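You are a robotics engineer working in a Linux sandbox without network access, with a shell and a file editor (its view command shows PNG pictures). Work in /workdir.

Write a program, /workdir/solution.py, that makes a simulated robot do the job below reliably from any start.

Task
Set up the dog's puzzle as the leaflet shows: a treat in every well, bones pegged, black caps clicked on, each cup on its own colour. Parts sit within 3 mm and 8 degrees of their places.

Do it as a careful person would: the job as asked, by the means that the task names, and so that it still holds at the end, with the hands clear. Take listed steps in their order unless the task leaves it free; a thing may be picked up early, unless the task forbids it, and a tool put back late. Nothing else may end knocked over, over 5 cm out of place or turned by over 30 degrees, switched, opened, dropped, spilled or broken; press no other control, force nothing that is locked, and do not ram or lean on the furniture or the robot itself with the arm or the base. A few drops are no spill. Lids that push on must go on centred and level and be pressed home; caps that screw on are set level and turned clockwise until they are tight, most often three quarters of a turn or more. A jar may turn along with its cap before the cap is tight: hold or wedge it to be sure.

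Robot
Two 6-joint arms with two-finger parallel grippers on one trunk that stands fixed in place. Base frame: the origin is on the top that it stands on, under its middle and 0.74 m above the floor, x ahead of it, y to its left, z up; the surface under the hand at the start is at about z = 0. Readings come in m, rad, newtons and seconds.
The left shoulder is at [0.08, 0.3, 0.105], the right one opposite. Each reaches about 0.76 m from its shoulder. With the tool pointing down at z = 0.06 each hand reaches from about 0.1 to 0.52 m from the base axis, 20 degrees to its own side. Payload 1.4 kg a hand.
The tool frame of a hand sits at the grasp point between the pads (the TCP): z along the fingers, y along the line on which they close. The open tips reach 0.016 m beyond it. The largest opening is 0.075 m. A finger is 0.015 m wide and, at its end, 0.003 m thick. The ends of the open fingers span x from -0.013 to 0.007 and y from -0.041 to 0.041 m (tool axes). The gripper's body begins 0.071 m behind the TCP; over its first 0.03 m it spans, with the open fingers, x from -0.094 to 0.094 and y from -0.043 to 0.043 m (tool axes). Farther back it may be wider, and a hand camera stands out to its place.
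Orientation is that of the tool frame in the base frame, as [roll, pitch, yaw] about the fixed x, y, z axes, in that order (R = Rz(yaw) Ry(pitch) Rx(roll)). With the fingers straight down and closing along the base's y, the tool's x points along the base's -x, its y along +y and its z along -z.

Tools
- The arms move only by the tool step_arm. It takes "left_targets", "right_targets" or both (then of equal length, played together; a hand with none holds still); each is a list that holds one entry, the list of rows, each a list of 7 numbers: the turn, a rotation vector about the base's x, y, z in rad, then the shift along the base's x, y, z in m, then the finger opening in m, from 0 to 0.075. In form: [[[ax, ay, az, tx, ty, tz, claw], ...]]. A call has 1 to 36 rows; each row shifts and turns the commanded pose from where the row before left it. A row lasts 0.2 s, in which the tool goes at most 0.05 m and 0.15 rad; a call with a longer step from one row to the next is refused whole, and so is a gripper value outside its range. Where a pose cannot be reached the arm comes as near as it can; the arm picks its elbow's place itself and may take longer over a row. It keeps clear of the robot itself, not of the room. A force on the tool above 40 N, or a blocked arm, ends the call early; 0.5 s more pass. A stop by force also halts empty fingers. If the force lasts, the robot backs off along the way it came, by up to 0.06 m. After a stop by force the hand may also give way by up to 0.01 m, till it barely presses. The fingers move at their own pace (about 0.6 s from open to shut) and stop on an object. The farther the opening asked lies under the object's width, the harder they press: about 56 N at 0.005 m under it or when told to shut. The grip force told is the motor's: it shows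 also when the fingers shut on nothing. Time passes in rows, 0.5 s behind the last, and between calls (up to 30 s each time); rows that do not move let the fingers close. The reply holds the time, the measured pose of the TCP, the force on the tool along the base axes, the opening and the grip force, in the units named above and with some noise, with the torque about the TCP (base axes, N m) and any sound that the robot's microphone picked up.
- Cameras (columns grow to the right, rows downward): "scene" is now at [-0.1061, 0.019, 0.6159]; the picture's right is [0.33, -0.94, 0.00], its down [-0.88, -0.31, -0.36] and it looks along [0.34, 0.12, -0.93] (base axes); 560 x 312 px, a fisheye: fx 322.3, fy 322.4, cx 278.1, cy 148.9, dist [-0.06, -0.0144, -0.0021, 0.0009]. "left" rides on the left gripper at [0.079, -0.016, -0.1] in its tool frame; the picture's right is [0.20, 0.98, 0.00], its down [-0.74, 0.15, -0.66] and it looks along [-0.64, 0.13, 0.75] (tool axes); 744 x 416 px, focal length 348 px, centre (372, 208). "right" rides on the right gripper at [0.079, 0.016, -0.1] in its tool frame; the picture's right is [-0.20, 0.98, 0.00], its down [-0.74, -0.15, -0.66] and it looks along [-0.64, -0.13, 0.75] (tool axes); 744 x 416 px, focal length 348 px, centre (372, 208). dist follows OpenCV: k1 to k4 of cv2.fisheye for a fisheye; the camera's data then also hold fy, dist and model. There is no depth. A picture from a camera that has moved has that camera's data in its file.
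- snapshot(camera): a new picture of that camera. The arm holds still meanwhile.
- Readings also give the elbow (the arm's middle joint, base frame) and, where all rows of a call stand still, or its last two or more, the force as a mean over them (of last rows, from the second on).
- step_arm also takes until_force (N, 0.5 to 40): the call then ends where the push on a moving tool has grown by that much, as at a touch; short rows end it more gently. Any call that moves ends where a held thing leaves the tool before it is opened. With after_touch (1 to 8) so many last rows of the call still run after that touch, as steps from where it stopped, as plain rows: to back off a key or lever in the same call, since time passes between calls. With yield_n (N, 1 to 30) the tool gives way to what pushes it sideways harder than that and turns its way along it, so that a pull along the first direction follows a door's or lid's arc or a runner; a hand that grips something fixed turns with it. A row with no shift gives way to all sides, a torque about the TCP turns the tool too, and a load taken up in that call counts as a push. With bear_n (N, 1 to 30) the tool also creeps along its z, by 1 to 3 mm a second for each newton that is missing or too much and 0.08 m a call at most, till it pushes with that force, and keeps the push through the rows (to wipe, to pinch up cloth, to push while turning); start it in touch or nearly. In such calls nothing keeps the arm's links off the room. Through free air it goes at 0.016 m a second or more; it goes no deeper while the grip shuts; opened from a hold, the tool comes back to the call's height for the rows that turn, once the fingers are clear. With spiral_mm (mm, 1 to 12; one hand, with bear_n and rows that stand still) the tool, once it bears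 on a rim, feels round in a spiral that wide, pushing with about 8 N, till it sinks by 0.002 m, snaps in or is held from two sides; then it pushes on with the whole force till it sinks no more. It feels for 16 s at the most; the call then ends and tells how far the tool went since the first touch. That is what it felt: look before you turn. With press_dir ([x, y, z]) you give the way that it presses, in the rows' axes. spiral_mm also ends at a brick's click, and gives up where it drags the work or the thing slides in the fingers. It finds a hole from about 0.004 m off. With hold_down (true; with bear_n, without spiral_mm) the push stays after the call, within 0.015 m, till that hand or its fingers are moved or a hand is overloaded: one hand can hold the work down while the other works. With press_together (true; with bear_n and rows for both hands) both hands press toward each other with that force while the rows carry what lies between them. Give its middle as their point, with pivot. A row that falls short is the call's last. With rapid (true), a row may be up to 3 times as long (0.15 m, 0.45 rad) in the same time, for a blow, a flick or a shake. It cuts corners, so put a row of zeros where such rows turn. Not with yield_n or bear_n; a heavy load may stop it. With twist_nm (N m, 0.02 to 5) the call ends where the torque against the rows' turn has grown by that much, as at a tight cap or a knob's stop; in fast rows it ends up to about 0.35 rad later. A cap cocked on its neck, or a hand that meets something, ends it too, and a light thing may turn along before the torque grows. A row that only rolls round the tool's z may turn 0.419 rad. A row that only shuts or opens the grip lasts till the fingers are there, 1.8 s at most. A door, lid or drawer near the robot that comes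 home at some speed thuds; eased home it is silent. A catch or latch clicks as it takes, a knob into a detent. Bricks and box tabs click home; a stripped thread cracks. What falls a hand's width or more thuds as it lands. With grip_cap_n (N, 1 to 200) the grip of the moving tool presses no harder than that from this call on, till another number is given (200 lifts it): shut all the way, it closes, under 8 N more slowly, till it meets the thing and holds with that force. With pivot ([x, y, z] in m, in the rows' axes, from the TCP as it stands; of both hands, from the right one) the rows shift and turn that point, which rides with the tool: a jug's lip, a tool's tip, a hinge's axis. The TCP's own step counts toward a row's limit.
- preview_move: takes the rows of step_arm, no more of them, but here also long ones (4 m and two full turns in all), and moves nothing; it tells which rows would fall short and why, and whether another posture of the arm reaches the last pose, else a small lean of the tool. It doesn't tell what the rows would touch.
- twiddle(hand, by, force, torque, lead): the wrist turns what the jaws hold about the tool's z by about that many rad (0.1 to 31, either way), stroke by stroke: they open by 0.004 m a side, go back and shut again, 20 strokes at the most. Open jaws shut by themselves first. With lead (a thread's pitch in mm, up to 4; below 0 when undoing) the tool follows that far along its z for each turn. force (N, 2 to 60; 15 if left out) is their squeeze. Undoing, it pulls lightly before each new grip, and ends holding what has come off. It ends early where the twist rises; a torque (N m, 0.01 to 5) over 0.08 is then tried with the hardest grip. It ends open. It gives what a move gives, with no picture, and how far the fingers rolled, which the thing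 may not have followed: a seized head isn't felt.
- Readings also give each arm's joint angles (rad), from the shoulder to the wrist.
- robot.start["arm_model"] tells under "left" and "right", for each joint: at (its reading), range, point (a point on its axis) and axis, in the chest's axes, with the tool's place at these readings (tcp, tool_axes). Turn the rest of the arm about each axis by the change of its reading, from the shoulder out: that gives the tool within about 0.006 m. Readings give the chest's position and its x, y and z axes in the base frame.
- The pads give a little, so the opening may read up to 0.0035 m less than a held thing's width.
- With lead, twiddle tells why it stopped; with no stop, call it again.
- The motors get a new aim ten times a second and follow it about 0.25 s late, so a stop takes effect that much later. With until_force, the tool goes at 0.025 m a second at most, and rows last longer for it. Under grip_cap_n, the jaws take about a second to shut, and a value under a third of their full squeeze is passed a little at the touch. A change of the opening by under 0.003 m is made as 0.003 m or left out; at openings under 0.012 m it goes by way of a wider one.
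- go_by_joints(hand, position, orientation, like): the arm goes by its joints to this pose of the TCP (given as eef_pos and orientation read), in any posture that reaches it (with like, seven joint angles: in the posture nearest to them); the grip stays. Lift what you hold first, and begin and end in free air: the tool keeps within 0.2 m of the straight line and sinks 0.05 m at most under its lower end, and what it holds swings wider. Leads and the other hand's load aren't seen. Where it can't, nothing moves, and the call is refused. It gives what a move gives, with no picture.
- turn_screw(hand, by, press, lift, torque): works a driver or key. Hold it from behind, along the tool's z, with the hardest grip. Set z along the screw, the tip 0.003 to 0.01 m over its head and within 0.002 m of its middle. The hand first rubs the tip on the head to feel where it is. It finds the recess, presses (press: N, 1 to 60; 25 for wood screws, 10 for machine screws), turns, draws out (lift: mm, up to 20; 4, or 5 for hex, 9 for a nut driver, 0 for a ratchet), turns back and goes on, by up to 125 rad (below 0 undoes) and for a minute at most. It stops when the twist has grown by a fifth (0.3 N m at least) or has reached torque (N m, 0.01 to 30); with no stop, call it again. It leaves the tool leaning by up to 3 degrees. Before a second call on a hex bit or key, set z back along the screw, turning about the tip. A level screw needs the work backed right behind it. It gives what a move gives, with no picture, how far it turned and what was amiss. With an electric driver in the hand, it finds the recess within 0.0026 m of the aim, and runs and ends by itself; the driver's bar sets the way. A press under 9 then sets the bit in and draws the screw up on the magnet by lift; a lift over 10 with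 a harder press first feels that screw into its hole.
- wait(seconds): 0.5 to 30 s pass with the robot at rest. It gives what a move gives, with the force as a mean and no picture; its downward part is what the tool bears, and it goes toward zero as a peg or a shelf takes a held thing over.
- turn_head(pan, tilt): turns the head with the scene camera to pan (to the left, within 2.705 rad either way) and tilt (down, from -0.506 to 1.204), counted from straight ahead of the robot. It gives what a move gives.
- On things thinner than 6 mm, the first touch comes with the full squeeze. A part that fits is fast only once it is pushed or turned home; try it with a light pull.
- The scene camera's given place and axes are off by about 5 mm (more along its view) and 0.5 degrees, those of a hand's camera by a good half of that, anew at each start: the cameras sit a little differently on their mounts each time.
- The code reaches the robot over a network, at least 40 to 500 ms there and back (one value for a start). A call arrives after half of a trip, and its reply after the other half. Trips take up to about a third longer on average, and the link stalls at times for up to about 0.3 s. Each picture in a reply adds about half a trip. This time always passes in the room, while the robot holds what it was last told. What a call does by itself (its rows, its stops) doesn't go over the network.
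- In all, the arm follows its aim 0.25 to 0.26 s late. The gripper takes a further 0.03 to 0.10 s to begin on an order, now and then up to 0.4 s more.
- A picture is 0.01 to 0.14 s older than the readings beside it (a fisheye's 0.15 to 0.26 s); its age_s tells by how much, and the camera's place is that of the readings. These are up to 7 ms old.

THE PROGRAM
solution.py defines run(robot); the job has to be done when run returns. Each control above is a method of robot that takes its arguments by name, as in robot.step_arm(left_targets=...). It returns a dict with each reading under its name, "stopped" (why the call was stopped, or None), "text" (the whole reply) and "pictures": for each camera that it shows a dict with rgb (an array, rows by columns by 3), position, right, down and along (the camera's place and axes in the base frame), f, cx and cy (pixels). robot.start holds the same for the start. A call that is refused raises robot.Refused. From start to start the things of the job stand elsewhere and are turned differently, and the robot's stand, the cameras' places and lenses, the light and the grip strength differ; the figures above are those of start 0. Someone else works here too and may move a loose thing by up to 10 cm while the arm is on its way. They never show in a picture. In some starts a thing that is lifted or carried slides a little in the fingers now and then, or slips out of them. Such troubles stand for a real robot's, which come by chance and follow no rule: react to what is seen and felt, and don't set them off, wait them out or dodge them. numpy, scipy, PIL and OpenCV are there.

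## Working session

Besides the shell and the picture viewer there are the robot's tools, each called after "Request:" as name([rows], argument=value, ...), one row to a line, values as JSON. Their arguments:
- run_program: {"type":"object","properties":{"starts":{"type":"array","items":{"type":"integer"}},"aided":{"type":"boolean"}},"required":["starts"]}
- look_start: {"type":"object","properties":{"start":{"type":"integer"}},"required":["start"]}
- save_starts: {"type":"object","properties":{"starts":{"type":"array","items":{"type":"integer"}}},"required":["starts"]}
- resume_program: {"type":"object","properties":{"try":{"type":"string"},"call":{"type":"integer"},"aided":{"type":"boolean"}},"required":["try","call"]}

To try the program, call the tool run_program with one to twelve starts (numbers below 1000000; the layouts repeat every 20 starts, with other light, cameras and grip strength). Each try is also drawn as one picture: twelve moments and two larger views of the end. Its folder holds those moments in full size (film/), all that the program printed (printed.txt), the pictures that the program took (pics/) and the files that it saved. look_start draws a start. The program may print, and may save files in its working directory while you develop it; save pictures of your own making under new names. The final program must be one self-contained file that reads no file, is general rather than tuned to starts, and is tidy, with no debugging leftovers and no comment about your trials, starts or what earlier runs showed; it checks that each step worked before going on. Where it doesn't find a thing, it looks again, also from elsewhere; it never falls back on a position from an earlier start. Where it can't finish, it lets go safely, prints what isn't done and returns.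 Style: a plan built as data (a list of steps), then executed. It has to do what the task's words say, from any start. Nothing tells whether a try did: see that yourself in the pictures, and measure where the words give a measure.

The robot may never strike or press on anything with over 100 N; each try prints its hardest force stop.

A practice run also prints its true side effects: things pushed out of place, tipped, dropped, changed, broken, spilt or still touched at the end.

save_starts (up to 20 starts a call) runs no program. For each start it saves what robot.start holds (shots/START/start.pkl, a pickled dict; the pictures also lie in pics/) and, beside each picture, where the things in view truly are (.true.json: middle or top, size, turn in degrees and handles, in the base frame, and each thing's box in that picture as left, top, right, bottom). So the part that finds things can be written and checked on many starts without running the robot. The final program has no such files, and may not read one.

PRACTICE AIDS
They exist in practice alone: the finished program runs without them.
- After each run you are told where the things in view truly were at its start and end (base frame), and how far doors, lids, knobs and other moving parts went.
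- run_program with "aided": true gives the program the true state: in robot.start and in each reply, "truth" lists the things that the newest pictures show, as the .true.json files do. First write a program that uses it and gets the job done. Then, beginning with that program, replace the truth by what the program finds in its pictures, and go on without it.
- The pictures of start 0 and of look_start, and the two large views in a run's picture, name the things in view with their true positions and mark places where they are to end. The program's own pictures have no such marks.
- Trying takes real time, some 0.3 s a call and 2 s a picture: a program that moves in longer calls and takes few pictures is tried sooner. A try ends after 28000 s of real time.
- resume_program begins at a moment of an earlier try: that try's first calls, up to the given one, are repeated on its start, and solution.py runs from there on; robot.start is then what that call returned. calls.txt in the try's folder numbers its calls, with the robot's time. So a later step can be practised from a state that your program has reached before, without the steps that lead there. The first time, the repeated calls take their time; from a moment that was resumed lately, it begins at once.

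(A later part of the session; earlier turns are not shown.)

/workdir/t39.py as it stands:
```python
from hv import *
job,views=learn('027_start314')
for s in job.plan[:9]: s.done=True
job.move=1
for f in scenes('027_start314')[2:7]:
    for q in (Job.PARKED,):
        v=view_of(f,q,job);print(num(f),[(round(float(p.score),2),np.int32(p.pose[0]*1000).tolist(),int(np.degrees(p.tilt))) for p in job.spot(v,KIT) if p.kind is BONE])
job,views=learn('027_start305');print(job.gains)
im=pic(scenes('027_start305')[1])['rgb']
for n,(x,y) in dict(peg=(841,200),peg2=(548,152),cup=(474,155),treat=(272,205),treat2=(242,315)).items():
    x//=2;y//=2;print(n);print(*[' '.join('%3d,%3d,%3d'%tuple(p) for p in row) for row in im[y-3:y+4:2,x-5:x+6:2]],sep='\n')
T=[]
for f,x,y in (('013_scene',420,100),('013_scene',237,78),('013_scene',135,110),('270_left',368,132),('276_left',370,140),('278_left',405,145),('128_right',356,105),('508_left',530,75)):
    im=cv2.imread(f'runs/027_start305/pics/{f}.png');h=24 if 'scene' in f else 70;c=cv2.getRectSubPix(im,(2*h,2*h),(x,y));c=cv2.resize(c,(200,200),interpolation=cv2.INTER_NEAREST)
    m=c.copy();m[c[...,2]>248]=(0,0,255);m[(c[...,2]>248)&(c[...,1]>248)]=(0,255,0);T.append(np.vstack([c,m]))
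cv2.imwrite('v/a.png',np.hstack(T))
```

```bash
cd /workdir; cat src/g_job.py | sed -n 1,360p
```

```text
# ------------------------------------------------------------------------------------ the plan

@dataclass(eq=False)
class Step:
    """One part and its seat, which is given in the board's frame."""
    name: str
    kind: Kind
    seat: np.ndarray
    entry: float            # how far above its seat the part meets the board or what is on it
    lean: float             # how far the hand may lean as it puts the part in
    push: float = 0.0       # N to bring it home
    fall: float = 0.0       # how far it sinks by itself when it is let go
    sunk: float = 0.0       # how much of its height is then out of sight
    inward: float = 0.0     # how far toward the arm's base it is aimed, as a push makes the arm give way outward
    bone: object = None     # the step of the bone that it goes on or through
    snapped: bool = False
    placed: bool = False    # whether the part has been let go on its seat
    done: bool = False


def make_plan(ring_colours):
    """The leaflet's steps, in its order."""
    wells = [(well, 0.0) for well in BONE_WELLS[::-1]] + [(ring, COLLAR_HEIGHT) for ring in RINGS[::-1]]
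    treats = [Step(f"treat {i}", TREAT, well - Z * 0.012, entry=0.021 + rim, lean=1.15, fall=0.018 + rim)
              for i, (well, rim) in enumerate(wells, 1)]
    bones = [Step(f"bone {i}", BONE, post + Z * 0.012, entry=POST_HEIGHT, lean=0.55, push=4.0)
             for i, post in enumerate(POSTS, 1)]
    caps = [Step(f"cap {i}", CAP, post + Z * 0.034, entry=0.011, lean=0.45, push=20.0, bone=bone)
            for i, (post, bone) in enumerate(zip(POSTS, bones), 1)]
    pegs = [Step(f"peg {i}", PEG, hole + Z * 0.0075, entry=0.0185, lean=0.8, push=4.0, sunk=0.018, bone=bone)
            for i, (hole, bone) in enumerate(zip(PEG_HOLES, bones), 1)]
    cups = [Step(f"{colour} cup", CUPS[colour], RINGS[ring_colours.index(colour)] + Z * 0.021, entry=COLLAR_HEIGHT,
                 lean=0.55, push=3.0, sunk=0.005, inward=0.0011) for colour in CUP_COLOURS]
    return treats + bones + caps + pegs + cups


# ------------------------------------------------------------------------------------- the job

class Job:
    PARKED = np.array([-2.4, 0.35, 0.95, 1.35, np.pi / 2, 0.0])     # joints: behind the head camera's view
    ACROSS = np.array([0.45, 0.03, 1.45, 1.34, np.pi / 2, 0.0])     # joints: off what a parked arm hides
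    GAZES = ((0.0, 1.05), (0.45, 1.05), (-0.45, 1.05), (0.0, 0.8))  # the head's pan and tilt, till it finds the board
    SURE = 0.4                      # the score of a fit that can be trusted
    ATTEMPTS = 15

    def __init__(self, robot):
        self.robot = robot
        self.mishaps = Trouble, robot.Refused, ValueError, cv2.error    # the last two: a picture showed too little
        self.arms = [Arm(robot, hand) for hand in SIDE]
        self.board = self.outline = self.table = self.head = None
        self.gains = 1.0            # the head camera's white balance
        self.gazes = cycle(self.GAZES)
        self.plan, self.loose, self.calibrated = [], [], []
        self.refuted = []           # spots where a close look found nothing
        self.in_vain = []           # the camera's place and the point, of looks that found nothing
        self.stuck = []             # parts that the hands couldn't get at
        self.move = None            # the move for which a part was last taken
        self.stale = True           # whether things may have moved since the last survey

    # What is where

    def seat(self, step, board=None):
        return chain(board or self.board, (step.seat, np.eye(3)))

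    def seated(self):
        return [Part(step.kind, self.seat(step), doubt=0.0) for step in self.plan if step.done]

    def room(self, *without):
        """What is in the way, but for the given parts."""
        columns = [[*foot[:2], POST_RADIUS, BOARD_TOP + POST_HEIGHT, True] for foot in carry(self.board, POSTS)]
        columns += [[*foot[:2], COLLAR_RADIUS, BOARD_TOP + COLLAR_HEIGHT, True] for foot in carry(self.board, RINGS)]
        unchecked = [Part(step.kind, self.seat(step), 1.0, 0.0) for step in self.plan if step.placed and not step.done]
        others = [part for part in self.loose + unchecked
                  if part.score > 0.3 and not any(overlap(part, other) for other in without)]
        for part in self.seated() + others:
            columns += part.columns()
        boxes = self.table.boxes + [board_box(self.board)]
        return Room(np.array(columns + self.table.columns), boxes, mat=self.table.mat)

    def likely(self, kind):
        return [part for part in self.loose if part.kind is kind and part.score > self.SURE]

    def head_view(self, posture):
        for arm in sorted(self.arms, key=lambda arm: -arm.q[0]):
            self.park(arm, posture)
        self.robot.wait(seconds=0.5)
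        view = View(self.robot.snapshot(camera="scene")["pictures"]["scene"], self.head).balanced(self.gains)
        for arm in self.arms:
            hide_arm(view, arm.hand, arm.q)
        return view

    def survey(self, thorough=False):
        """Finds the board and the loose parts with the head camera; parts that it may have missed are kept."""
        if self.table is None:
            pan, tilt = next(self.gazes)
            self.robot.turn_head(pan=pan, tilt=tilt)
        views = [self.head_view(posture) for posture in (self.ACROSS, self.PARKED)[not thorough:]][::-1]
        if self.table is None:
            views = self.learn_table(views)
        else:
            self.find_board_again(views[0])
        spots = [part for view in views for part in self.spot(view, KIT)]
        spots += [Part(part.kind, part.pose, min(part.score, 0.45), max(part.doubt, 0.005)) for part in self.loose
                  if part.doubt < 0.006 or not any(view.shows(view.project(part.pose[0]), 12) for view in views)]
        self.loose, self.stale = [], False
        for part in sorted(spots, key=lambda part: -part.score):
            if not any(overlap(part, other) for other in self.loose if other.kind is part.kind):
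                self.loose.append(part)
        keep('survey', views[0], self.loose, self)  #D

    def learn_table(self, views):
        """Finds the board, the mat and the clutter. Gives the views with the camera's pose and colours put right.

        The board tells the camera's height and tilt; the arms' foot plates tell its place and heading.
        """
        found = find_board(views[0])
        if found is None:
            raise Trouble("the board is not in view")
        pose, ring_colours = found
        self.outline = board_outline(ring_colours)
        prior = spread(0.02, 0.02, 0.006, 0.009, 0.009, 0.1)
        fit = search_and_fit(views[0], self.outline, pose, prior, 10, (-0.04, 0, 0.04))
        if fit.score < 0.5:
            raise Trouble("the board is not clearly seen")
        self.board = level_pose(fit.pose, BOARD_TOP)
        self.head = camera_seen(views[0], fit, self.board)[0]
        prior = spread(0.01, 0.01, 1e-4, 1e-4, 1e-4, 0.015)
        feet = search_and_fit(views[0].seen_from(self.head), feet_outline, ORIGIN, prior, 10)
        if feet.score > self.SURE:
            self.board, self.head = (chain(inverse(level_pose(feet.pose, 0)), pose) for pose in (self.board, self.head))
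        log('feet %.2f' % feet.score, feet.pose[0] * 1000)  #D
        self.gains = white_balance(views, self.board)
        views = [view.seen_from(self.head).balanced(self.gains) for view in views]
        self.table = Table(views, self.board)
        self.plan = make_plan(ring_colours)
        log('board', self.board[0] * 1000, np.degrees(heading(self.board[1][:, 0])), fit.score, self.gains * 100)  #D
        return views

    def find_board_again(self, view):
        """Follows the board if it has been shifted."""
        view, prior = self.without_parts(view), spread(0.05, 0.05, 0.0005, 0.003, 0.003, 0.2)
        here = search_and_fit(view, self.outline, self.board, prior, 4)
        if here.score < self.SURE:
            there = search_and_fit(view, self.outline, self.board, prior, 64, np.arange(-0.4, 0.41, 0.05))
            here = max(here, there, key=lambda fit: fit.score)
        d = difference(here.pose, self.board); log(' board again %.2f' % here.score, d[:3] * 1000, np.degrees(d[3:]))  #D
        shift = norm(carry(here.pose, POSTS + RINGS) - carry(self.board, POSTS + RINGS)).max()
        if here.score > self.SURE and shift > 0.003:
            self.board = level_pose(here.pose, BOARD_TOP)

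    def spot(self, view, kinds):
        """The parts that a view may show; a spot where a close look found nothing counts for less."""
        parts = spot_parts(view, kinds, self.table, self.board, self.seated(), untouched=self.move is None)
        for part in parts:
            part.score *= 0.5 ** sum(overlap(part, other) and part.kind is other.kind for other in self.refuted)
        return parts

    def search(self, kinds):
        """Looks over the table with the hand cameras, doubtful spots first, till no part of these kinds is missing."""
        def missing():
            needed = [step.kind for step in self.plan if not step.done]
            return [kind for kind in kinds if len(self.likely(kind)) < needed.count(kind)]

        def doubtful(parts):
            known = self.seated() + [part for part in self.loose if part.score > 0.5 or part.doubt < 0.006] + tried
            return sorted((part for part in parts if part.kind in missing() and part.score > 0.2
                           and not any(overlap(part, other) for other in known + self.likely(part.kind))),
                          key=lambda part: -part.score)

        tried, grid = [], MAP[::20, ::20][(self.table.top & ~self.table.trunk & ~self.table.clutter)[::20, ::20]]
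        grid = grid[(from_arms(grid) < 0.57) & (grid[:, 0] > 0)]
        grid = grid[np.argsort(norm(grid - self.board[0]))]
        targets = np.vstack([*(part.pose[0] for part in doubtful(self.loose)[:2]), grid])
        while len(targets) and missing():
            target, targets = targets[0], targets[1:]
            with suppress(NoWay):
                view = self.face(target, 0.22).look()
                spots = [part for part in self.spot(view, missing()) + self.loose if in_sight(view, part.pose[0])]
                keep('survey', view, spots, self)  #D
                for _ in range(5):
                    for spot in doubtful(spots)[:1]:
                        tried.append(spot)
                        part = measure(view, spot, 0.015, self.table, self.board)
                        log('  search', spot.kind.name, '%.2f %.2f' % (spot.score, part.score), part.pose[0] * 1000)  #D
                        if part.score > self.SURE and not any(overlap(part, other) for other in self.likely(part.kind)):
                            part.doubt = 0.005
                            self.loose = [other for other in self.loose if not overlap(part, other)] + [part]
                targets = targets[~in_sight(view, targets)]

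    # Getting about

    def travel(self, arm, goal):
        """Takes an arm by a free way to a pose or to joint angles."""
        q = arm.joints(goal) if isinstance(goal, tuple) else goal
        if q is None:
            raise NoWay(f"a pose is out of the {arm.hand} arm's reach")
        arm.sweep(route(arm, q, self.room()))

    def park(self, arm, posture=PARKED):
        if np.abs(posture - arm.q).max() < 0.06:
            return
        if self.table is None:
            arm.sweep([tucked(arm, -arm.q[0]), posture])
        else:
            self.travel(arm, posture)

    def use(self, arm):
        """Gets the other arm out of the way, and this one calibrated."""
        for other in self.arms:
            if other is not arm:
                self.park(other)
        if arm not in self.calibrated:
            self.calibrate(arm)
            self.calibrated.append(arm)

    def face(self, target, least=0.17):
        """Takes a hand camera to where it sees a point well, and hasn't yet looked in vain. Gives that arm."""
        room, options = self.room(), []
        for arm in self.arms:
            q, eyes, costs = viewpoints(arm, target, least)
            sight = target + unit(eyes - target)[:, None] * np.linspace(0.035, 0.11, 8)[:, None]
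            if len(q):
                costs += 0.1 * (room.distances(sight.reshape(-1, 3)).reshape(len(q), -1).min(1) < 0.006)
            for eye, point in self.in_vain:
                costs += 0.1 * (norm(eyes - eye) < 0.08) * (norm(target - point) < 0.03)
            options += zip(costs + 0.2 * norm(target - arm_base(arm.hand)), [arm] * len(q), q)
        options.sort(key=lambda option: option[0])
        for arm, q in islice(((arm, q) for _, arm, q in options if is_roomy(arm, q, room)), 5):
            self.use(arm)
            arm.opening = FULL_GAP
            with suppress(NoWay):
                self.travel(arm, q)
                return arm
        raise NoWay("no hand camera gets near enough")

    def calibrate(self, arm):
        """Looks at the board from the postures that tell most about the arm."""
        calibration, room, views = arm.calibration, self.room(), []
        postures, _, costs = viewpoints(arm, self.board[0], 0.22)
        best = np.argsort(costs)[:(costs < 0.52).sum()]
        options = [(postures[i], costs[i]) for i in best[::1 + len(best) // 150] if is_roomy(arm, postures[i], room)]

        def gain(option):
            slopes, noise = calibration.slopes(option[0]), calibration.SCATTER * (1 + (option[1] / 0.34) ** 4)
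            return np.linalg.slogdet(noise + slopes @ np.linalg.solve(calibration.information, slopes.T))[1] \
                - np.linalg.slogdet(noise)[1]

        for attempt in range(14):
            seen = len(calibration.sightings)
            if seen == 7 or not options:
                break
            option = max(options, key=gain if seen else lambda option: -option[1])
            options = [other for other in options if np.abs(other[0] - option[0]).max() > 0.2]
            arm.opening = (FULL_GAP, 0.03)[attempt % 2]
            try:
                self.travel(arm, option[0])
            except NoWay:
                continue
            view = arm.look()
            arm.fit_mount(view)
            view.pose = chain(arm.pose, calibration.mount)
            fit = search_and_fit(self.without_parts(view), self.outline, self.board, spread(*[0.03] * 3, *[0.1] * 3),
                            72 if seen < 2 else 30, np.arange(-0.09, 0.1, 0.03))
            if fit.score > 0.35:
                calibration.sightings.append((arm.q, *camera_seen(view, fit, self.board)))
                calibration.update()
                views.append(view.seen_from(calibration.sightings[-1][1]))
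            log(' calib', arm.hand, '%.2f' % fit.score, difference(fit.pose, self.board)[:3] * 1000)  #D
        if len(calibration.sightings) < 4:
            raise Trouble(f"the {arm.hand} camera doesn't make out the board")
        arm.gains = white_balance(views, self.board)
        log(' gains', arm.hand, arm.gains * 100)  #D

    def without_parts(self, view, but=None):
        """The view with the seated parts masked; for a look at one of them, only those that stand higher."""
        view = view.seen_from(view.pose)
        for step in self.plan:
            if step.done and step is not but and step.kind not in (TREAT, BONE if but else None):
                view.hide(carry(self.seat(step), step.kind.shape.corners), margin=3)
        return view

    # Choosing a move

    def stations(self, part, room):
        flips = (0, np.pi) if part.kind.reversible and part.tilt > 1 else (0,)
        return [Station(GRASPS[part.kind], (part.pose[0], part.pose[1] @ about_x(flip)), room) for flip in flips]

    def goal(self, step, room, grasps=None):
        """The station where the step's part is let go."""
        return Station(grasps or GRASPS[step.kind], shifted(self.seat(step), Z * step.fall), room, step=step)

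    def free_spots(self, part, room):
        """Flat places, well apart, with the most room for a part and the hand round it."""
        radius = norm(part.kind.shape.corners[:, :2]).max()
        spots = MAP[::10, ::10][(~grown(~self.table.top | self.table.clutter, 51))[::10, ::10]]
        spots = spots[within(self.table.mat, spots, -radius - 0.02) | ~within(self.table.mat, spots, radius + 0.025)]
        spots[:, 2] = MAT_TOP * within(self.table.mat, spots)
        spare = np.minimum(*(r.distances(spots + Z * 0.005, floor=-1, reach=0.1) for r in (room, TRUNK))) - radius
        remoteness = 0.3 * np.abs(from_arms(spots) - 0.31) + 0.1 * norm(spots - self.board[0])
        merit = np.minimum(spare, 0.06) - remoteness + spots[:, 2]
        chosen = []
        for i in np.argsort(-merit):
            if spare[i] > 0.022 and spots[i, 0] > 0.08 and all(norm(spots[i] - other) > 0.055 for other in chosen):
                chosen.append(spots[i])
        return chosen[:16]

    def stopovers(self, part, room):
        """Where the part may be left and taken anew. A part that is let go at a slant settles flat."""
        kind, yaws = part.kind, np.arange(8) * np.pi / 4
        if not kind.round:
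            ways = [(axes, [axes]) for axes in attitudes(kind, False)]
        else:
            ways = [(np.eye(3), [np.eye(3)] + [about_z(yaw) @ about_y(0.42) for yaw in yaws if kind is not PEG])]
            ways += [(lying(kind, yaw), [lying(kind, yaw) @ about_y(slant) for slant in (0, -0.35, 0.35)])
                     for yaw in yaws]
        for spot, (axes, slanted) in product(self.free_spots(part, room), ways):
            rest = Part(kind, resting(kind, spot, axes))
            takes = self.stations(rest, room)
            for i, slant in enumerate(slanted):
                leave = Station(GRASPS[kind], resting(kind, spot, slant), room, spot[2], rest.pose)
                risk = 0.3 * (spot[2] == 0) + 0.3 * (i > 0) + 0.3 * rest.tilt + 2 * (kind is PEG)
                toll = 1.5 + norm(spot - part.pose[0]) + risk
                yield from ((leave, take, toll) for take in takes)

    def choose_move(self, part, step, *ignored):
        """The move that seats the part, or else one that leaves it better placed, or None."""
        room = self.room(part, Part(step.kind, self.seat(step)), *ignored)
        sources, goal = self.stations(part, room), self.goal(step, room)
        cost, moves = best_way(self.arms, sources, goal)
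        if cost > 3.0:
            cost, moves = min((cost, moves), best_way(self.arms, sources, goal, list(self.stopovers(part, room))),
                              key=lambda way: way[0])
        return moves[0] if moves else None

    def move_aside(self, part, hindered):
        """A move that takes a part out of another's way, or None."""
        room = self.room(part)
        sources = self.stations(part, room)
        goals = [(likeliest_way(self.arms, sources, leave, ())[0] + toll, leave)
                 for leave, _, toll in self.stopovers(part, room) if norm(leave.pose[0] - hindered.pose[0]) > 0.2]
        for _, goal in sorted(goals, key=lambda option: option[0])[:12]:
            for move in best_way(self.arms, sources, goal)[1]:
                return move
        return None

    def choose_part(self, step):
        """The handiest likely loose part of the step's kind. Looks again, also from elsewhere, if there is none."""
        def cost(part):
            strain = likeliest_way(self.arms, self.stations(part, room), goal, ())[0]
            failures = sum(overlap(part, other) for other in self.stuck)
            return min(strain, 5) + 12 * max(0.75 - part.score, 0) + 6 * failures

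        if not self.likely(step.kind):
            self.survey(thorough=True)
        if not self.likely(step.kind):
            self.search([step.kind])
        if not self.likely(step.kind):
            raise Trouble(f"no {step.kind.name} is to be seen")
```

```bash
cd /workdir; cat src/g_job.py | sed -n 360,700p
```

```text
            raise Trouble(f"no {step.kind.name} is to be seen")
        room = self.room()
        goal = self.goal(step, room)
        return min(self.likely(step.kind), key=cost)

    # Handling parts

    def inspect(self, arm, part):
        """Updates a part from a close look; where that leaves doubt, from a second one."""
        for second in (False, True):
            view = arm.look()
            found = measure(view, part, 0.006 + 1.5 * part.doubt, self.table, self.board)
            if norm((found.pose[0] - part.pose[0])[:2]) > 0.004 + part.doubt:
                found = max(found, measure(view, found, 0.012, self.table, self.board), key=lambda fit: fit.score)
            keep('inspect', view, [found, part], self)  #D
            log('  seen', found.kind.name, '%.2f' % found.score, found.pose[0] * 1000, 'tilt %d' % np.degrees(found.tilt), 'moved', (found.pose[0] - part.pose[0]) * 1000)  #D
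            as_before = (part.doubt < 0.004 and norm(found.pose[0] - part.pose[0]) < 0.008
                         and angle_between(found.pose[1][:, 2], part.pose[1][:, 2]) < 0.3)
            if found.score > self.SURE / (1 + 2 * as_before):
                part.pose, part.sag, part.score, part.doubt = found.pose, found.sag, 1.0, 0.002
                return
            self.in_vain.append((view.pose[0], part.pose[0]))
            if second or found.score < self.SURE / 2:
                self.refuted.append(part)
                self.loose.remove(part)
                raise Trouble(f"the {part.kind.name} is not where it was seen")
            arm = self.face(part.pose[0])

    def approach(self, part, choose):
        """Looks at a part till the hand is just over the grasp of the move chosen for it. Gives that move, or None."""
        move = choose()
        if move and move.arm not in self.calibrated:
            self.use(move.arm)
            move = choose()
        for _ in range(5):
            if move:
                arm = move.arm
                self.use(arm)
                arm.opening = min(move.width + FINGER_PLAY + 2 * part.doubt, FULL_GAP)
                self.travel(arm, backed_off(move.take, RISE))
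            else:
                arm = self.face(part.pose[0])
            self.inspect(arm, part)
            move = choose()
            if move is None:
                return None
            miss = difference(backed_off(move.take, RISE), move.arm.pose)
            if norm(miss[:3]) < 0.02 and norm(miss[3:]) < 0.35:
                return move
        raise Trouble(f"the looks at the {part.kind.name} don't agree")

    def make_room(self, part, step):
        """Moves aside a neighbour that keeps the hands from a part."""
        neighbours = [other for other in self.loose
                      if other.firm and not overlap(part, other) and norm(other.pose[0] - part.pose[0]) < 0.2]
        for other in sorted(neighbours, key=lambda other: norm(other.pose[0] - part.pose[0]))[:5]:
            move = self.choose_move(part, step, other) and self.approach(other, lambda: self.move_aside(other, part))
            if move:
                self.take(move, other)
                self.set_down(move)
                return
        self.stuck.append(part)
        raise Trouble(f"no arm can move the {part.kind.name}")

    def take(self, move, part):
        """Grips a part, lifts it and sees how it sits in the fingers."""
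        arm, self.move = move.arm, move
        log('  take', arm.hand, 'grasp', move.grasp, 'cost %.2f' % move.cost, 'q', arm.q)  #D
        arm.opening = move.width + FINGER_PLAY
        tool, pose = (shifted(pose, -Z * part.sag) for pose in (move.take, move.source.pose))
        arm.slide(backed_off(tool, 0.025))
        arm.settle(tool, within=0.0015)
        if norm(carry(tool, PAD) - carry(arm.pose, PAD)) > 0.007:
            arm.refused.append(arm.q)
            arm.adrift = True
            raise Trouble(f"the {arm.hand} hand doesn't get down to the {part.kind.name}")
        position, axes = chain(inverse(arm.pose), pose)
        self.loose.remove(part)
        arm.set_fingers(0.0, rows=5, grip_cap_n=part.kind.squeeze)
        log('  grip gap %.1f' % (arm.gap * 1000), 'in hand', position * 1000, arm.reply[arm.hand + '_finger_force'])  #D
        if not move.width - 0.005 < arm.gap < move.width + 0.003:
            raise Trouble(f"the fingers missed the {part.kind.name}")
        planned = chain(inverse(move.take), move.source.pose)[1]
        arm.held = Part(part.kind, (position * [1, 0, 1], about_y(turn_of(axes @ planned.T)[1]) @ planned))
        arm.rise(RISE)
        self.look_at_held(arm, arm.look())

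    def release(self, arm, rise=RISE, width=0.0):
        arm.held = None
        arm.set_fingers(max(arm.gap, width) + FINGER_PLAY)
        arm.rise(rise)

    def look_at_held(self, arm, view):
        """Measures how the part sits in the fingers. Tells whether it made it out."""
        found = measure_held(view, arm.calibration.mount, arm.held)
        keep('held', view, [Part(found.kind, chain(arm.pose, found.pose)), Part(found.kind, chain(arm.pose, arm.held.pose))], self)  #D
        d = difference(found.pose, arm.held.pose); log('  held %.2f' % found.score, d[:3] * 1000, np.degrees(d[3:]))  #D
        if found.score > 0.25:
            arm.held = found
        return found.score > 0.25

    def tool_for(self, arm, pose):
        """The tool pose that gives the held part a pose; a round part keeps its spin."""
        axes = arm.pose[1] @ arm.held.pose[1]
        axes = swing(axes[:, 2], pose[1][:, 2]) @ axes if arm.held.kind.round else pose[1]
        return chain((pose[0], axes), inverse(arm.held.pose))

    def set_down(self, move):
        """Leaves the held part at a stopover; higher than planned if it has slid down in the fingers."""
        arm, kind = move.arm, move.arm.held.kind
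        self.travel(arm, shifted(move.leave, Z * RISE))
        self.look_at_held(arm, arm.look())
        lowest = carry(chain(move.leave, arm.held.pose), kind.shape.corners)[:, 2].min()
        tool = shifted(move.leave, Z * max(move.goal.floor - lowest, -0.001))
        arm.slide(shifted(tool, Z * 0.015))
        arm.settle(tool, within=0.0015)
        part = Part(kind, move.goal.rest, 1.0, 0.005)
        self.loose.append(part)
        self.release(arm)
        return part

    def board_in(self, view, covered=None):
        """The board as a hand camera's view shows it, but for what a part covers."""
        view = self.without_parts(view)
        if covered:
            view.hide(carry(covered.pose, covered.kind.shape.corners), margin=4)
        fit = search_and_fit(view, self.outline, self.board, spread(0.003, 0.003, 0.0015, 0.006, 0.006, 0.015), 16)
        d = difference(fit.pose, self.board); log('  board %.2f %d' % (fit.score, fit.count), d[:3] * 1000, np.degrees(d[3:]))  #D
        keep('board', view, [(self.outline, fit.pose)], self)  #D
        if fit.score < 0.25:
            raise Trouble("the board is not where it was seen")
        return fit.pose

    def seated_in(self, view, step, board):
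        """The fit of a part that should be on its seat."""
        shape, seat, view = step.kind.shape, self.seat(step, board), self.without_parts(view, step)

        def outline(eye):
            samples = shape(eye)
            return samples[samples[:, 2] > shape.low[2] + step.sunk - 1e-4]

        if step.kind.round:
            shifts, scores = search_shifts(view, outline, seat, 24)
            start = view.on_plane(view.project(seat[0]) + shifts[scores.argmax()], seat[0][2]), seat[1]
        else:
            start = max(((seat[0], about_z(yaw) @ seat[1]) for yaw in np.arange(-0.36, 0.37, 0.03)),
                        key=lambda pose: search_shifts(view, outline, pose, 2)[1].max())
        fit = max((fit_outline([view], outline, pose, spread(0.002, 0.002, 0.001, 0.01, 0.01, 0.1), (8, 5, 3, 2, 2))
                   for pose in (seat, start)), key=lambda fit: fit.score)
        d = difference(fit.pose, seat); log('  seated', step.name, '%.2f %d' % (fit.score, fit.count), d[:3] * 1000, np.degrees(d[3:]))  #D
        keep('after', view, [Part(step.kind, fit.pose)], self)  #D
        return fit

    def line_up(self, arm, step, tries):
        """Brings the held part just over its seat.

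        Gives the tool's pose with the part on the seat, and how far that seat is off where it is on a turned bone.
        """
        inward = unit((arm_base(arm.hand) - self.seat(step)[0]) * [1, 1, 0]) * step.inward * (1, 2, 0, 3)[tries]
        for look in range(3 if step.push else 1):
            view = arm.look()
            board = self.board_in(view, Part(step.kind, chain(arm.pose, arm.held.pose)))
            if step.kind in CUPS.values():
                view.hide_line(carry(board, step.seat * [1, 1, 0] + RING_RADIUS * level(np.arange(48) * np.pi / 24)))
            if not self.look_at_held(arm, view) and tries > 1:
                raise Trouble(f"the {step.kind.name} can't be made out in the fingers")
            view.hide(carry(chain(arm.pose, arm.held.pose), step.kind.shape.corners), margin=3)
            seat = wanted = self.seat(step, board)
            if step.bone:
                bone = self.seated_in(view, step.bone, board)
                if bone.score < 0.25:
                    raise Trouble(f"{step.bone.name} is not in its place")
                seat = carry(bone.pose, step.seat - step.bone.seat), board[1]
                wanted = bone.pose[0] + board[1] @ (step.seat - step.bone.seat), board[1]
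            tool, tip = self.tool_for(arm, seat), carry(arm.held.pose, -Z * step.kind.half)
            if norm(difference(tool, arm.pose)[3:]) > 0.3:
                raise Trouble(f"the {step.kind.name} has swung in the fingers")
            miss = norm((carry(tool, tip) + inward - carry(arm.pose, tip))[:2])
            log('  miss %.1f' % (miss * 1000))  #D
            if look and miss < 0.001:
                break
            arm.settle(shifted(tool, Z * (step.entry + 0.003) + inward), tip, within=0.0007 if step.push else 0.0012)
        return tool, (wanted[0] - seat[0]) * [1, 1, 0]

    def insert(self, arm, step, tool, offset):
        """Takes the held part down to its seat. Tells whether it got there."""
        def short():
            return (arm.pose[0] - tool[0])[2] - step.fall

        def bear(force, *more, **options):
            log('   short', difference(arm.pose, tool)[:3] * 1000)  #D
            arm.bear(force, min(int(max(short(), 0.008) / 0.002) + 3, 36), *more, **options)
            log('   then ', difference(arm.pose, tool)[:3] * 1000)  #D

        if not step.push:
            arm.slide(shifted(tool, Z * step.fall), pace=0.003)
            return short() < 0.003
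        arm.heard = ""
        bear(min(step.push, 4.0))
        if short() > max(step.entry - 0.004, 0.0045):
            if step.kind in CUPS.values():
                return False
            bear(8.0, spiral_mm=4)
            if short() > step.entry - 0.005:
                return False
        if short() > 0.004 and norm(offset) > 0.001:
            bear(3.0, offset + 0.003 * unit(offset))
        if step.kind is CAP:
            for force in (step.push, step.push + 8.0):
                if "snap" not in arm.heard and short() > -0.006 and norm((arm.pose[0] - tool[0])[:2]) < 0.005:
                    bear(force)
            bear(1.0)
            step.snapped = "snap" in arm.heard
            return step.snapped
        if short() > 0.0035:
            bear(step.push + 3.0)
        return short() < 0.0035 and norm((arm.pose[0] - tool[0] - offset)[:2]) < 0.006

    def check(self, arm, step):
        """Whether the hand's camera shows the step's part on its seat."""
        view, seat = arm.look(), self.seat(step)
        self.in_vain.append((view.pose[0], seat[0]))
        if step.kind is TREAT:
            board = self.board_in(view)
            for post in POSTS:
                view.hide(carry(board, post + turned((6, 0), (6, 37)).reshape(-1, 3)), margin=1)
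            keep('after', view, [Part(TREAT, self.seat(step, board))], self)  #D
            return well_is_filled(view, self.seat(step, board), board[0][2] + step.seat[2] + step.entry - TREAT.half)
        board = self.board_in(view, Part(step.kind, seat))
        fit = self.seated_in(view, step, board)
        miss = difference(fit.pose, self.seat(step, board))
        in_place = norm(miss[:2]) < 0.004 and abs(miss[2]) < 0.0035 and (step.kind.round or abs(miss[5]) < 0.25)
        return fit.score > 0.27 and in_place

    def put(self, move, step):
        """Carries the held part to its seat, puts it in, lets go and has a look."""
        arm, leave, step.placed = move.arm, move.leave, False
        if norm(difference(chain(move.take, arm.held.pose), move.source.pose)[3:]) > 0.14:
            as_held = Grasps(step.kind, [(*inverse(arm.held.pose), move.width, 0.0)])
            leave = self.goal(step, move.goal.room, as_held).tool(arm, 0)
        if leave is None:
            raise Trouble(f"the {step.kind.name} sits askew in the fingers")
        self.travel(arm, shifted(leave, Z * move.goal.rise))
        for tries in range(4):
            tool, offset = self.line_up(arm, step, tries)
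            if self.insert(arm, step, tool, offset):
                break
            arm.rise(tool[0][2] + step.entry + HOVER - arm.pose[0][2])
        else:
            raise Trouble(f"the {step.kind.name} doesn't go in")
        step.placed = True
        self.release(arm, 0.02)
        step.done = self.check(arm, step)
        arm.rise(0.02)
        step.done = step.done or self.check(self.face(self.seat(step)[0]), step)
        if not step.done:
            raise Trouble(f"the {step.kind.name} is not on its seat")

    # Going through the plan

    def carry_out(self, step):
        keep('step', step, None, self)  #D
        if self.move and self.move.goal.step is step and step.kind is not CAP or step.snapped:
            step.done = self.check(self.face(self.seat(step)[0]), step)
            if step.done:
                return
        part = self.choose_part(step)
        for _ in range(6):
            move = self.approach(part, lambda: self.choose_move(part, step))
            if move is None:
                self.make_room(part, step)
                continue
            self.take(move, part)
            if move.goal.step:
                return self.put(move, step)
            part = self.set_down(move)
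        raise Trouble(f"the {step.kind.name} doesn't come to lie handily")

    def let_go(self):
        """Frees the hands; a part that is still held is set down at a free spot."""
        for arm in self.arms:
            if arm.opening == 0 and (arm.held is None or arm.gap < self.move.width - 0.006):
                self.release(arm, 0.03, self.move.width)
            if arm.adrift:
                arm.rise(0.03)
            if arm.held:
                grasp, part = self.move.grasp, Part(arm.held.kind, chain(arm.pose, arm.held.pose))
                stops = sorted(self.stopovers(part, self.room()), key=lambda stop: stop[0].costs(arm)[grasp] + stop[2])
                moves = (Move(arm, grasp, self.move.source, leave) for leave, _, _ in stops)
                move = next((move for move in moves if move.leave is not None), None)
                if move is None:
                    raise Trouble(f"there is no free spot for the {part.kind.name}")
                self.set_down(move)

    def lower_and_let_go(self):
        """The last resort for a part that found no free spot: down till it touches, and open."""
        for arm in self.arms:
            if arm.held:
                arm.bear(2.0, 36)
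                self.release(arm)

    def attempt(self, step=None):
        """Carries out a step, or just gets its bearings; looks and tries again where that goes wrong."""
        for _ in range(self.ATTEMPTS):
            try:
                if self.stale:
                    self.let_go()
                    self.survey(thorough=self.table is None)
                if step:
                    self.carry_out(step)
                else:
                    self.search(KIT)
                return True
            except self.mishaps as trouble:
                print(f"{step.name if step else 'survey'}: {trouble}")
                self.stale = True
                self.troubles = getattr(self, 'troubles', 0) + 1  #D
                if self.troubles > MOST_TROUBLES: return False  #D
        return False

    def run(self):
        if self.attempt():
            all(self.attempt(step) for step in self.plan if not step.done)
        left = [step.name for step in self.plan if not step.done]
        if left or not self.plan:
            print("Not done:", ", ".join(left) or "everything")
        parkings = [partial(self.park, arm) for arm in self.arms]
        for tidy_up in (self.let_go, self.let_go, self.lower_and_let_go, *parkings):
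            try:
                tidy_up()
            except self.mishaps as trouble:
                print(f"While clearing the hands: {trouble}")


def run(robot):
    Job(robot).run()
```

```bash
cd /workdir; python3 t39.py 2>&1 | tail -40; cat t24.py; echo ------; cat t27.py; echo -----; cat t34.py; echo ------; cat t37.py; nproc
```

```text
272 [(0.9, [278, -319, 21], 179), (0.27, [461, -150, 21], 179), (0.24, [496, -63, 12], 179)]
306 [(0.26, [458, -150, 21], 179), (0.24, [498, -64, 12], 179), (0.47, [151, -369, 21], 179), (0.4, [220, -522, 12], 0), (0.38, [218, -463, 12], 179)]
310 [(0.27, [460, -150, 21], 179), (0.24, [498, -64, 12], 179)]
317 [(0.29, [444, -179, 21], 179), (0.24, [498, -63, 12], 179)]
321 [(0.26, [458, -150, 21], 179), (0.24, [498, -63, 12], 179), (0.47, [149, -374, 21], 179), (0.4, [221, -521, 12], 179), (0.37, [217, -464, 12], 179)]
[0.9 1.  1.1]
peg
152,149,130 157,142,115 214,164,106 245,177, 93 238,170, 93 179,150,110
152,146,127 180,146,107 246,187,112 255,212,122 248,180, 89 205,162,108
148,139,118 199,155,104 255,208,125 255,226,143 250,196,120 191,157,115
138,131,110 191,146, 94 255,215,133 255,217,138 214,170,112 164,150,121
peg2
148,139,115 248,209,146 255,225,140 255,204,114 236,172,106 147,125,102
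140,129,104 238,197,133 255,224,140 254,186, 96 200,128, 67 134,115, 95
137,130,109 220,180,126 255,213,132 248,167, 82 186,119, 70 129,115, 98
121,119,108 127,106, 79 230,167,101 227,149, 78 141,101, 72 116,112,102
cup
255,255,159 255,255,154 255,255,142 255,255,123 255,237, 88 219,180, 59
255,255,176 255,255,186 255,255,173 255,255,138 255,242, 93 227,184, 53
255,255,150 255,255,169 255,255,164 255,255,133 255,241, 89 231,185, 48
255,255,127 255,255,151 255,255,149 255,255,125 255,242, 87 235,187, 44
treat
174,122, 73 249,188,125 236,173,101 255,204,119 211,162, 88 161,124, 71
189,136, 79 252,198,125 255,236,148 255,229,135 252,206,119 196,160,105
211,154, 92 220,162, 92 249,205,123 255,234,144 255,221,135 196,165,115
215,156, 91 218,158, 92 216,155, 87 239,182,106 217,164, 97 181,157,121
treat2
235,171,106 252,181,117 238,177,104 170,128, 61 163,125, 70 156,123, 82
237,175,112 212,147, 85 255,229,154 201,157, 82 170,131, 70 147,122, 80
243,196,129 255,250,178 255,245,161 248,202,114 229,179,104 167,141, 96
219,166,104 247,208,142 255,229,148 255,227,138 251,203,126 183,160,123
"""t24.py glob kind: true miss of the held part at the last look before each insertion, and how it went"""
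from dev import *
import glob,re
for f in sorted(glob.glob('/workdir/runs/%s/log.txt'%sys.argv[1])):
    run=f.split('/')[-2];K=kept(run);lines=open(f).read().split('\n')
    S=sorted(int(x.split('_')[-1][:-4]) for x in glob.glob(f'runs/{run}/state_*.pkl'));job=state(run,S[0])
    b=job.board[0];B=(np.array([.306 if b[0]>.28 else .256,min((-.03,.27,-.23,-.28,.02,.07,-.08),key=lambda y:abs(y-b[1])),.039]),np.eye(3))
    cur=None;first=False
    for i,l in enumerate(lines):
        m=re.match(r'\[(\d+)\] +(.*)',l)
        if not m: continue
        n,t=int(m[1]),m[2]
        if t.startswith('=='): cur=[s for s in job.plan if s.name==t[3:].split(' cpu')[0]][0]
        elif t.startswith('take'): hand=t.split()[1];grasp=t.split()[3]
        elif t.startswith('miss'): first=True;nl=n;miss=t[5:]
        elif t.startswith('short') and first and sys.argv[2] in cur.name:
            first=False;k=[k for k in K if k[0]=='held' and k[1]==nl][0];p=k[3][0];T=[x for x in k[4] if kind_of(x) is p.kind]
            if not T: continue
            x=min(T,key=lambda x:norm(p.pose[0]-x['centre']));v=k[2];bd=[q for q in K if q[0]=='board' and q[1]==nl][0][3][0][1]
            e=np.array(x['centre'])-carry(B,cur.seat);est=carry(inverse(bd),p.pose[0])-cur.seat
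            then=[y for y in lines[i:i+4] if 'then' in y][:1];a=np.array(then[0][then[0].rindex('[')+1:-1].split(),float) if then else np.zeros(3)
            eye=v.pose[0]-p.pose[0]
            print(run[4:],n,cur.name[:6],hand[0],grasp,'true',(e*1000).round(),'t%d'%x['tilt'],'est',(est*1000).round(1),'m'+miss,'eye az %d el %d'%(np.degrees(heading(eye)),np.degrees(np.arcsin(unit(eye)[2]))),'then',a,'FAIL'*int(a[2]>4.5))
------
from dev import *
import sys
for n in range(int(sys.argv[1]),int(sys.argv[2])):
    s=pickle.load(open(f'shots/{n}/start.pkl','rb'))
    T=json.load(open(f'shots/{n}/pics/000_scene.true.json'))
    T=T if isinstance(T,list) else T.get('things',T)
    v=View(s['pictures']['scene'])
    for h in SIDE: hide_arm(v,h,np.delete(s[h+'_joint angles'],2))
    found=find_board(v)
    if found is None: print(n,'NO BOARD');continue
    o=board_outline(found[1])
    fit=search_and_fit(v,o,found[0],spread(0.02,0.02,0.006,0.009,0.009,0.1),10,(-0.04,0,0.04))
    board=level_pose(fit.pose,BOARD_TOP);head=camera_seen(v,fit,board)[0]
    g=white_balance([v.seen_from(head)],board);v=v.seen_from(head).balanced(g)
    if len(sys.argv)>3: print(n,"".join(c[0] for c in found[1]),"%.2f"%fit.score,np.int32(g*100),end=" | ");continue
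    tb=Table([v],board);m=tb.mat
    parts=spot_parts(v,KIT,tb,board,[],True)
    out=[]
    used=set()
    for t in T:
        k=kind_of(t)
        if k is None: continue
        c=np.array(t['centre'])
        if not v.shows(v.project(c),8): continue
        near=[p for p in parts if p.kind is k and norm((p.pose[0]-c)[:2])<0.025]
        used|={id(p) for p in near}
        sc=max([p.score for p in near],default=0)
        if sc<0.42: out.append('%s %.2f@%d,%d'%(k.name,sc,c[0]*1000,c[1]*1000))
    false=['F %s %.2f@%d,%d'%(p.kind.name,p.score,p.pose[0][0]*1000,p.pose[0][1]*1000) for p in parts if id(p) not in used and p.score>0.45]
    print(n,''.join(c[0] for c in found[1]),'%.2f'%fit.score,np.int32(carry(inverse(board),m[0][0])[:2]*1000),np.int32(m[1][:2]*1000),len(tb.boxes),len(tb.columns),'v%.2f'%np.median(v.hsv[...,2]),*out,*false,flush=True)
-----
"""replay held looks with the present measure_held"""
from dev import *
from harness import load
import glob,re,collections
kindname=sys.argv[1];S=[[float(y) for y in x.split(':')] for x in sys.argv[2].split(',')]
rows=[]
for r in sorted(sum([glob.glob('runs/'+g) for g in sys.argv[3:]],[])):
    r=r[5:];st=sorted(int(f.split('_')[-1][:-4]) for f in glob.glob(f'runs/{r}/state_*.pkl'));job=state(r,st[-1])
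    mounts={a.hand:a.calibration.mount for a in job.arms}
    ev={}
    for l in open(f'runs/{r}/log.txt'):
        m=re.match(r'\[(\d+)\] +(take (\w+)|bear|miss)',l)
        if m: ev.setdefault(int(m[1]),[]).append(m[2])
    last=0;cur=None
    for tag,n,v,things,truth,board in kept(r):
        if tag!='held': continue
        between=[e for k in sorted(ev) if last<=k<n for e in ev[k]];last=n
        takes=[e for e in between if e.startswith('take')]
        if takes: hand=takes[-1].split()[1]
        if kindname not in things[0].kind.name: continue
        v=unpacked(v);mount=mounts[hand];tool=chain(v.pose,inverse(mount))
        if takes: cur=[Part(things[1].kind,chain(inverse(tool),things[1].pose)) for s in S];k=0
        loose=2 if takes else int('bear' in between)
        T=[t for t in truth if kind_of(t) is things[0].kind]
        if not T: T=[dict(centre=np.zeros(3),tilt=0)]
        t=min(T,key=lambda t:norm(things[0].pose[0]-t['centre']));tt=min(t['tilt'],180-t['tilt'])
        out=[]
        for i,s in enumerate(S):
            core.STIFF=s
            f=measure_held(v,mount,cur[i])
            if f.score>0.25: cur[i]=f
            w=chain(tool,cur[i].pose);e=np.degrees(angle_between(w[1][:,2],Z));e=min(e,180-e)
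            out.append((e,f.score,*(np.array(t['centre'])-carry(w,-X*.01*(f.kind is BONE)))*1000))
        if 'miss' in ev.get(n,[]) and norm(things[0].pose[0]-t['centre'])<0.025:
            rows.append((tt,out))
            if max(abs(o[0]-tt) for o in out)>2.9 or out[0][1]<0.4: print(r,n,k,'L'*loose,'true',tt,*['| %.1f %.2f'%o[:2] for o in out],'yaw err %.1f'%np.degrees(wrap(np.radians(t['yaw']+90)-heading(w[1][:,0]))),'was %.2f'%things[0].score,flush=True)
        k+=1
tt=np.array([r[0] for r in rows]);o=np.array([r[1] for r in rows])
for i,s in enumerate(S): print(s,len(tt),'tilt err rms %.2f'%np.sqrt(((o[:,i,0]-tt)**2).mean()),'n>2.5',(abs(o[:,i,0]-tt)>2.5).sum(),'score %.2f'%o[:,i,1].mean(),'pos rms',np.sqrt((o[:,i,2:]**2).mean(0)).round(2).tolist())
------
from t36 import *
E=[]
for r,v,board in D:
    v=unpacked(v)
    fit=search_and_fit(v,feet_outline,(np.array([.06,0,0]),np.eye(3)) if 0 else ORIGIN,spread(0.01,0.01,1e-4,1e-4,1e-4,0.015),10)
    b=chain(inverse(level_pose(fit.pose,0)),board);T=true_board(board[0])
    e=[*(board[0]-T[0])[:2]*1000,np.degrees(heading(board[1][:,0])),*(b[0]-T[0])[:2]*1000,np.degrees(heading(b[1][:,0]))];E.append(e)
    print(r,'%.2f'%fit.score,fit.count,np.array(e))
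print(np.sqrt((np.array(E)**2).mean(0)),np.mean(E,0))
2
```

View /workdir/v/a.png

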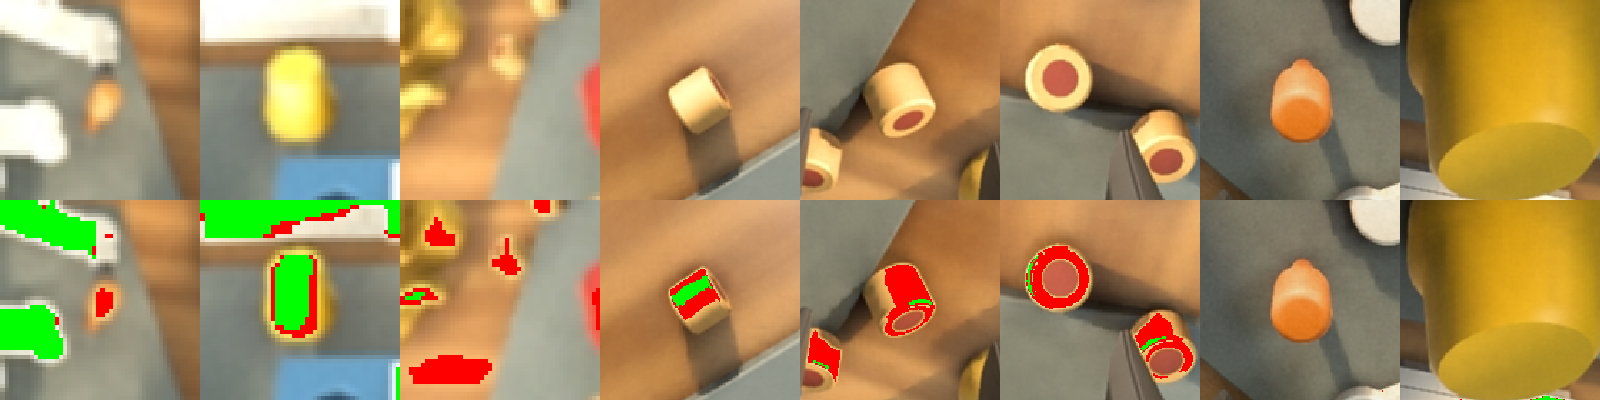

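```bash
cd /workdir; cat dev.py; cat build.sh; grep -n "def likeness" -A10 src/b_vision.py; grep -n "def look" -B1 -A22 src/c_arm.py; ls runs | grep -E "^02[0-6]" | tr '\n' ' '; ls shots | tr '\n' ' '
```

```text
"""Development only."""
import sys,os,pickle,time,json,traceback
import core
from core import *
from harness import Spy
np.set_printoptions(precision=1,suppress=True,linewidth=170)
def wrap(a): return (a+np.pi)%(2*np.pi)-np.pi
KINDS={k.name:k for k in KIT}
def kind_of(t):
    n=t['name'].split();return CUPS.get(n[0]) if n[-1]=='cup' else dict(treat=TREAT,paddle=BONE,cap=CAP,peg=PEG).get(n[-1])
class P(pickle.Pickler):
    def persistent_id(s,o):
        if isinstance(o,Kind): return 'k'+o.name
        if isinstance(o,Shape): return 's'+[k for k in KIT if k.shape is o][0].name
        if isinstance(o,Spy): return 'robot'
        if callable(o) and getattr(o,'__name__','')=='outline': return 'outline'
class U(pickle.Unpickler):
    robot=None
    def persistent_load(s,i):
        return KINDS[i[1:]] if i[0]=='k' else KINDS[i[1:]].shape if i[0]=='s' else s.robot if i=='robot' else board_outline(['green','red','yellow','purple'])
def packed(v):
    v=copy(v);v.rgb=cv2.imencode('.png',np.uint8(v.rgb+.5),[cv2.IMWRITE_PNG_COMPRESSION,1])[1];v.hsv=None;v.hidden=cv2.imencode('.png',v.hidden)[1];return v
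def unpacked(v):
    v=copy(v);v.rgb=np.float32(cv2.imdecode(v.rgb,1));v.hsv=to_hsv(v.rgb);v.hidden=cv2.imdecode(v.hidden,0);return v
def kept(run):
    f=open(f'/workdir/runs/{run}/keep.pkl','rb');out=[]
    while True:
        try: out.append(U(f).load())
        except EOFError: return out
def state(run,n):
    j=U(open(f'/workdir/runs/{run}/state_{n}.pkl','rb')).load()
    if j.table and j.table.boxes and j.table.boxes[0][1][2]==MAT_TOP: j.table.boxes=j.table.boxes[1:]
    return j
def run(robot,resume=None,only=None,main=None,LIMIT=2700):
    T0=time.time()
    robot=Spy(robot);lf=open('log.txt','w');kf=open('keep.pkl','wb')
    def log(*a): print('[%d]'%robot.n,*a,file=lf,flush=True)
    def keep(tag,view,things,job):
        if time.time()-T0>LIMIT: print('dev time limit');raise SystemExit
        if tag=='step':
            log('==',view.name,'cpu %d'%time.process_time());P(open(f'state_{robot.n}.pkl','wb')).dump(job);return
        P(kf).dump((tag,robot.n,packed(view),[copy(t) for t in things],robot.truth,job.board));kf.flush()
        if tag in('inspect','held','after') and robot.truth:
            p=things[0];T=[t for t in robot.truth if kind_of(t) is p.kind]
            if T:
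                c=carry(p.pose,-X*.01*(p.kind is BONE));t=min(T,key=lambda t:norm(c-t['centre']))
                log('    truth-found',(np.array(t['centre'])-c)*1000,'tilt',t['tilt'],*(['yaw %.1f'%np.degrees(wrap(np.radians(t['yaw']+90)-heading(p.pose[1][:,0])))] if p.kind is BONE else []))
    core.log=log;core.keep=keep;core.print=lambda *a:(print(*a),log('!!',*a))
    if resume:
        u=U(open(f'/workdir/runs/{resume[0]}/state_{resume[1]}.pkl','rb'));u.robot=robot;job=u.load();robot.n=resume[1]
    else: job=Job(robot)
    if only:
        mp=core.make_plan
        if job.plan: only(job.plan)
        core.make_plan=lambda c:only(mp(c))
    try: (main or Job.run)(job)
    except SystemExit: pass
    finally: log('end cpu %d'%time.process_time());print('calls',robot.n,'cpu',int(time.process_time()),'MB',__import__('resource').getrusage(0).ru_maxrss//1024)
#!/bin/bash
cd /workdir; cat $(LC_ALL=C ls src/*.py) > core.py
40:def likeness(hsv, colour):
41-    """How well colours match a named colour (or an array of colour numbers), from 0 to 1."""
42-    row = COLOUR_TABLE[COLOUR_INDEX[colour] if isinstance(colour, str) else colour]
43-    hue, width, s_low, s_high, v_low, v_high = np.moveaxis(row, -1, 0)
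44-    h, s, v = np.moveaxis(hsv, -1, 0)
45-    inside = np.minimum.reduce([(width - np.abs((h - hue + 180) % 360 - 180)) / 6, (s - s_low) / 0.1,
46-                                (s_high - s) / 0.1, (v - v_low) / 0.1, (v_high - v) / 0.1])
47-    return np.clip(inside + 0.5, 0, 1)
48-
49-
50-def sample(image, pixels):
225-
226:    def look(self):
227-        picture = self.robot.snapshot(camera=self.hand)["pictures"][self.hand]
228-        view = View(picture, chain(self.pose, self.calibration.mount)).balanced(self.gains)
229-        hide_fingers(view, self.pose, self.gap)
230-        return view
231-
232-    def fit_mount(self, view):
233-        """Learns the camera's mount from where the empty fingers show in a view."""
234-        own = copy(view)
235-        own.pose, own.hidden = self.calibration.mount, np.zeros_like(view.hidden)
236-        fit = fit_outline([own], finger_outline(self.gap), ORIGIN, spread(*[0.004] * 3, *[0.005] * 3), (12, 8, 5, 3, 2))
237-        if fit.score > 0.35:
238-            self.calibration.mount_seen.append(camera_seen(own, fit, ORIGIN))
239-            self.calibration.update()
240-        return fit
241-
242-
020_start1 020_start10 020_start11 020_start13 020_start14 020_start15 020_start18 020_start19 020_start3 020_start5 020_start6 020_start9 021_start21 021_start23 021_start25 021_start26 021_start29 021_start30 021_start31 021_start33 021_start34 021_start35 021_start38 021_start39 026_start115 026_start129 026_start139 026_start143 026_start147 026_start160 026_start166 026_start174 026_start176 026_start201 026_start210 026_start213 0 1 10 100 101 102 103 104 105 106 107 108 109 11 110 111 112 113 114 115 116 117 118 119 12 120 121 122 123 124 125 126 127 128 129 13 130 131 132 133 134 135 136 137 138 139 14 140 141 142 143 144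 145 146 147 148 149 15 150 151 152 153 154 155 156 157 158 159 16 160 161 162 163 164 165 166 167 168 169 17 170 171 172 173 174 175 176 177 178 179 18 19 2 3 4 5 6 7 8 9 
```

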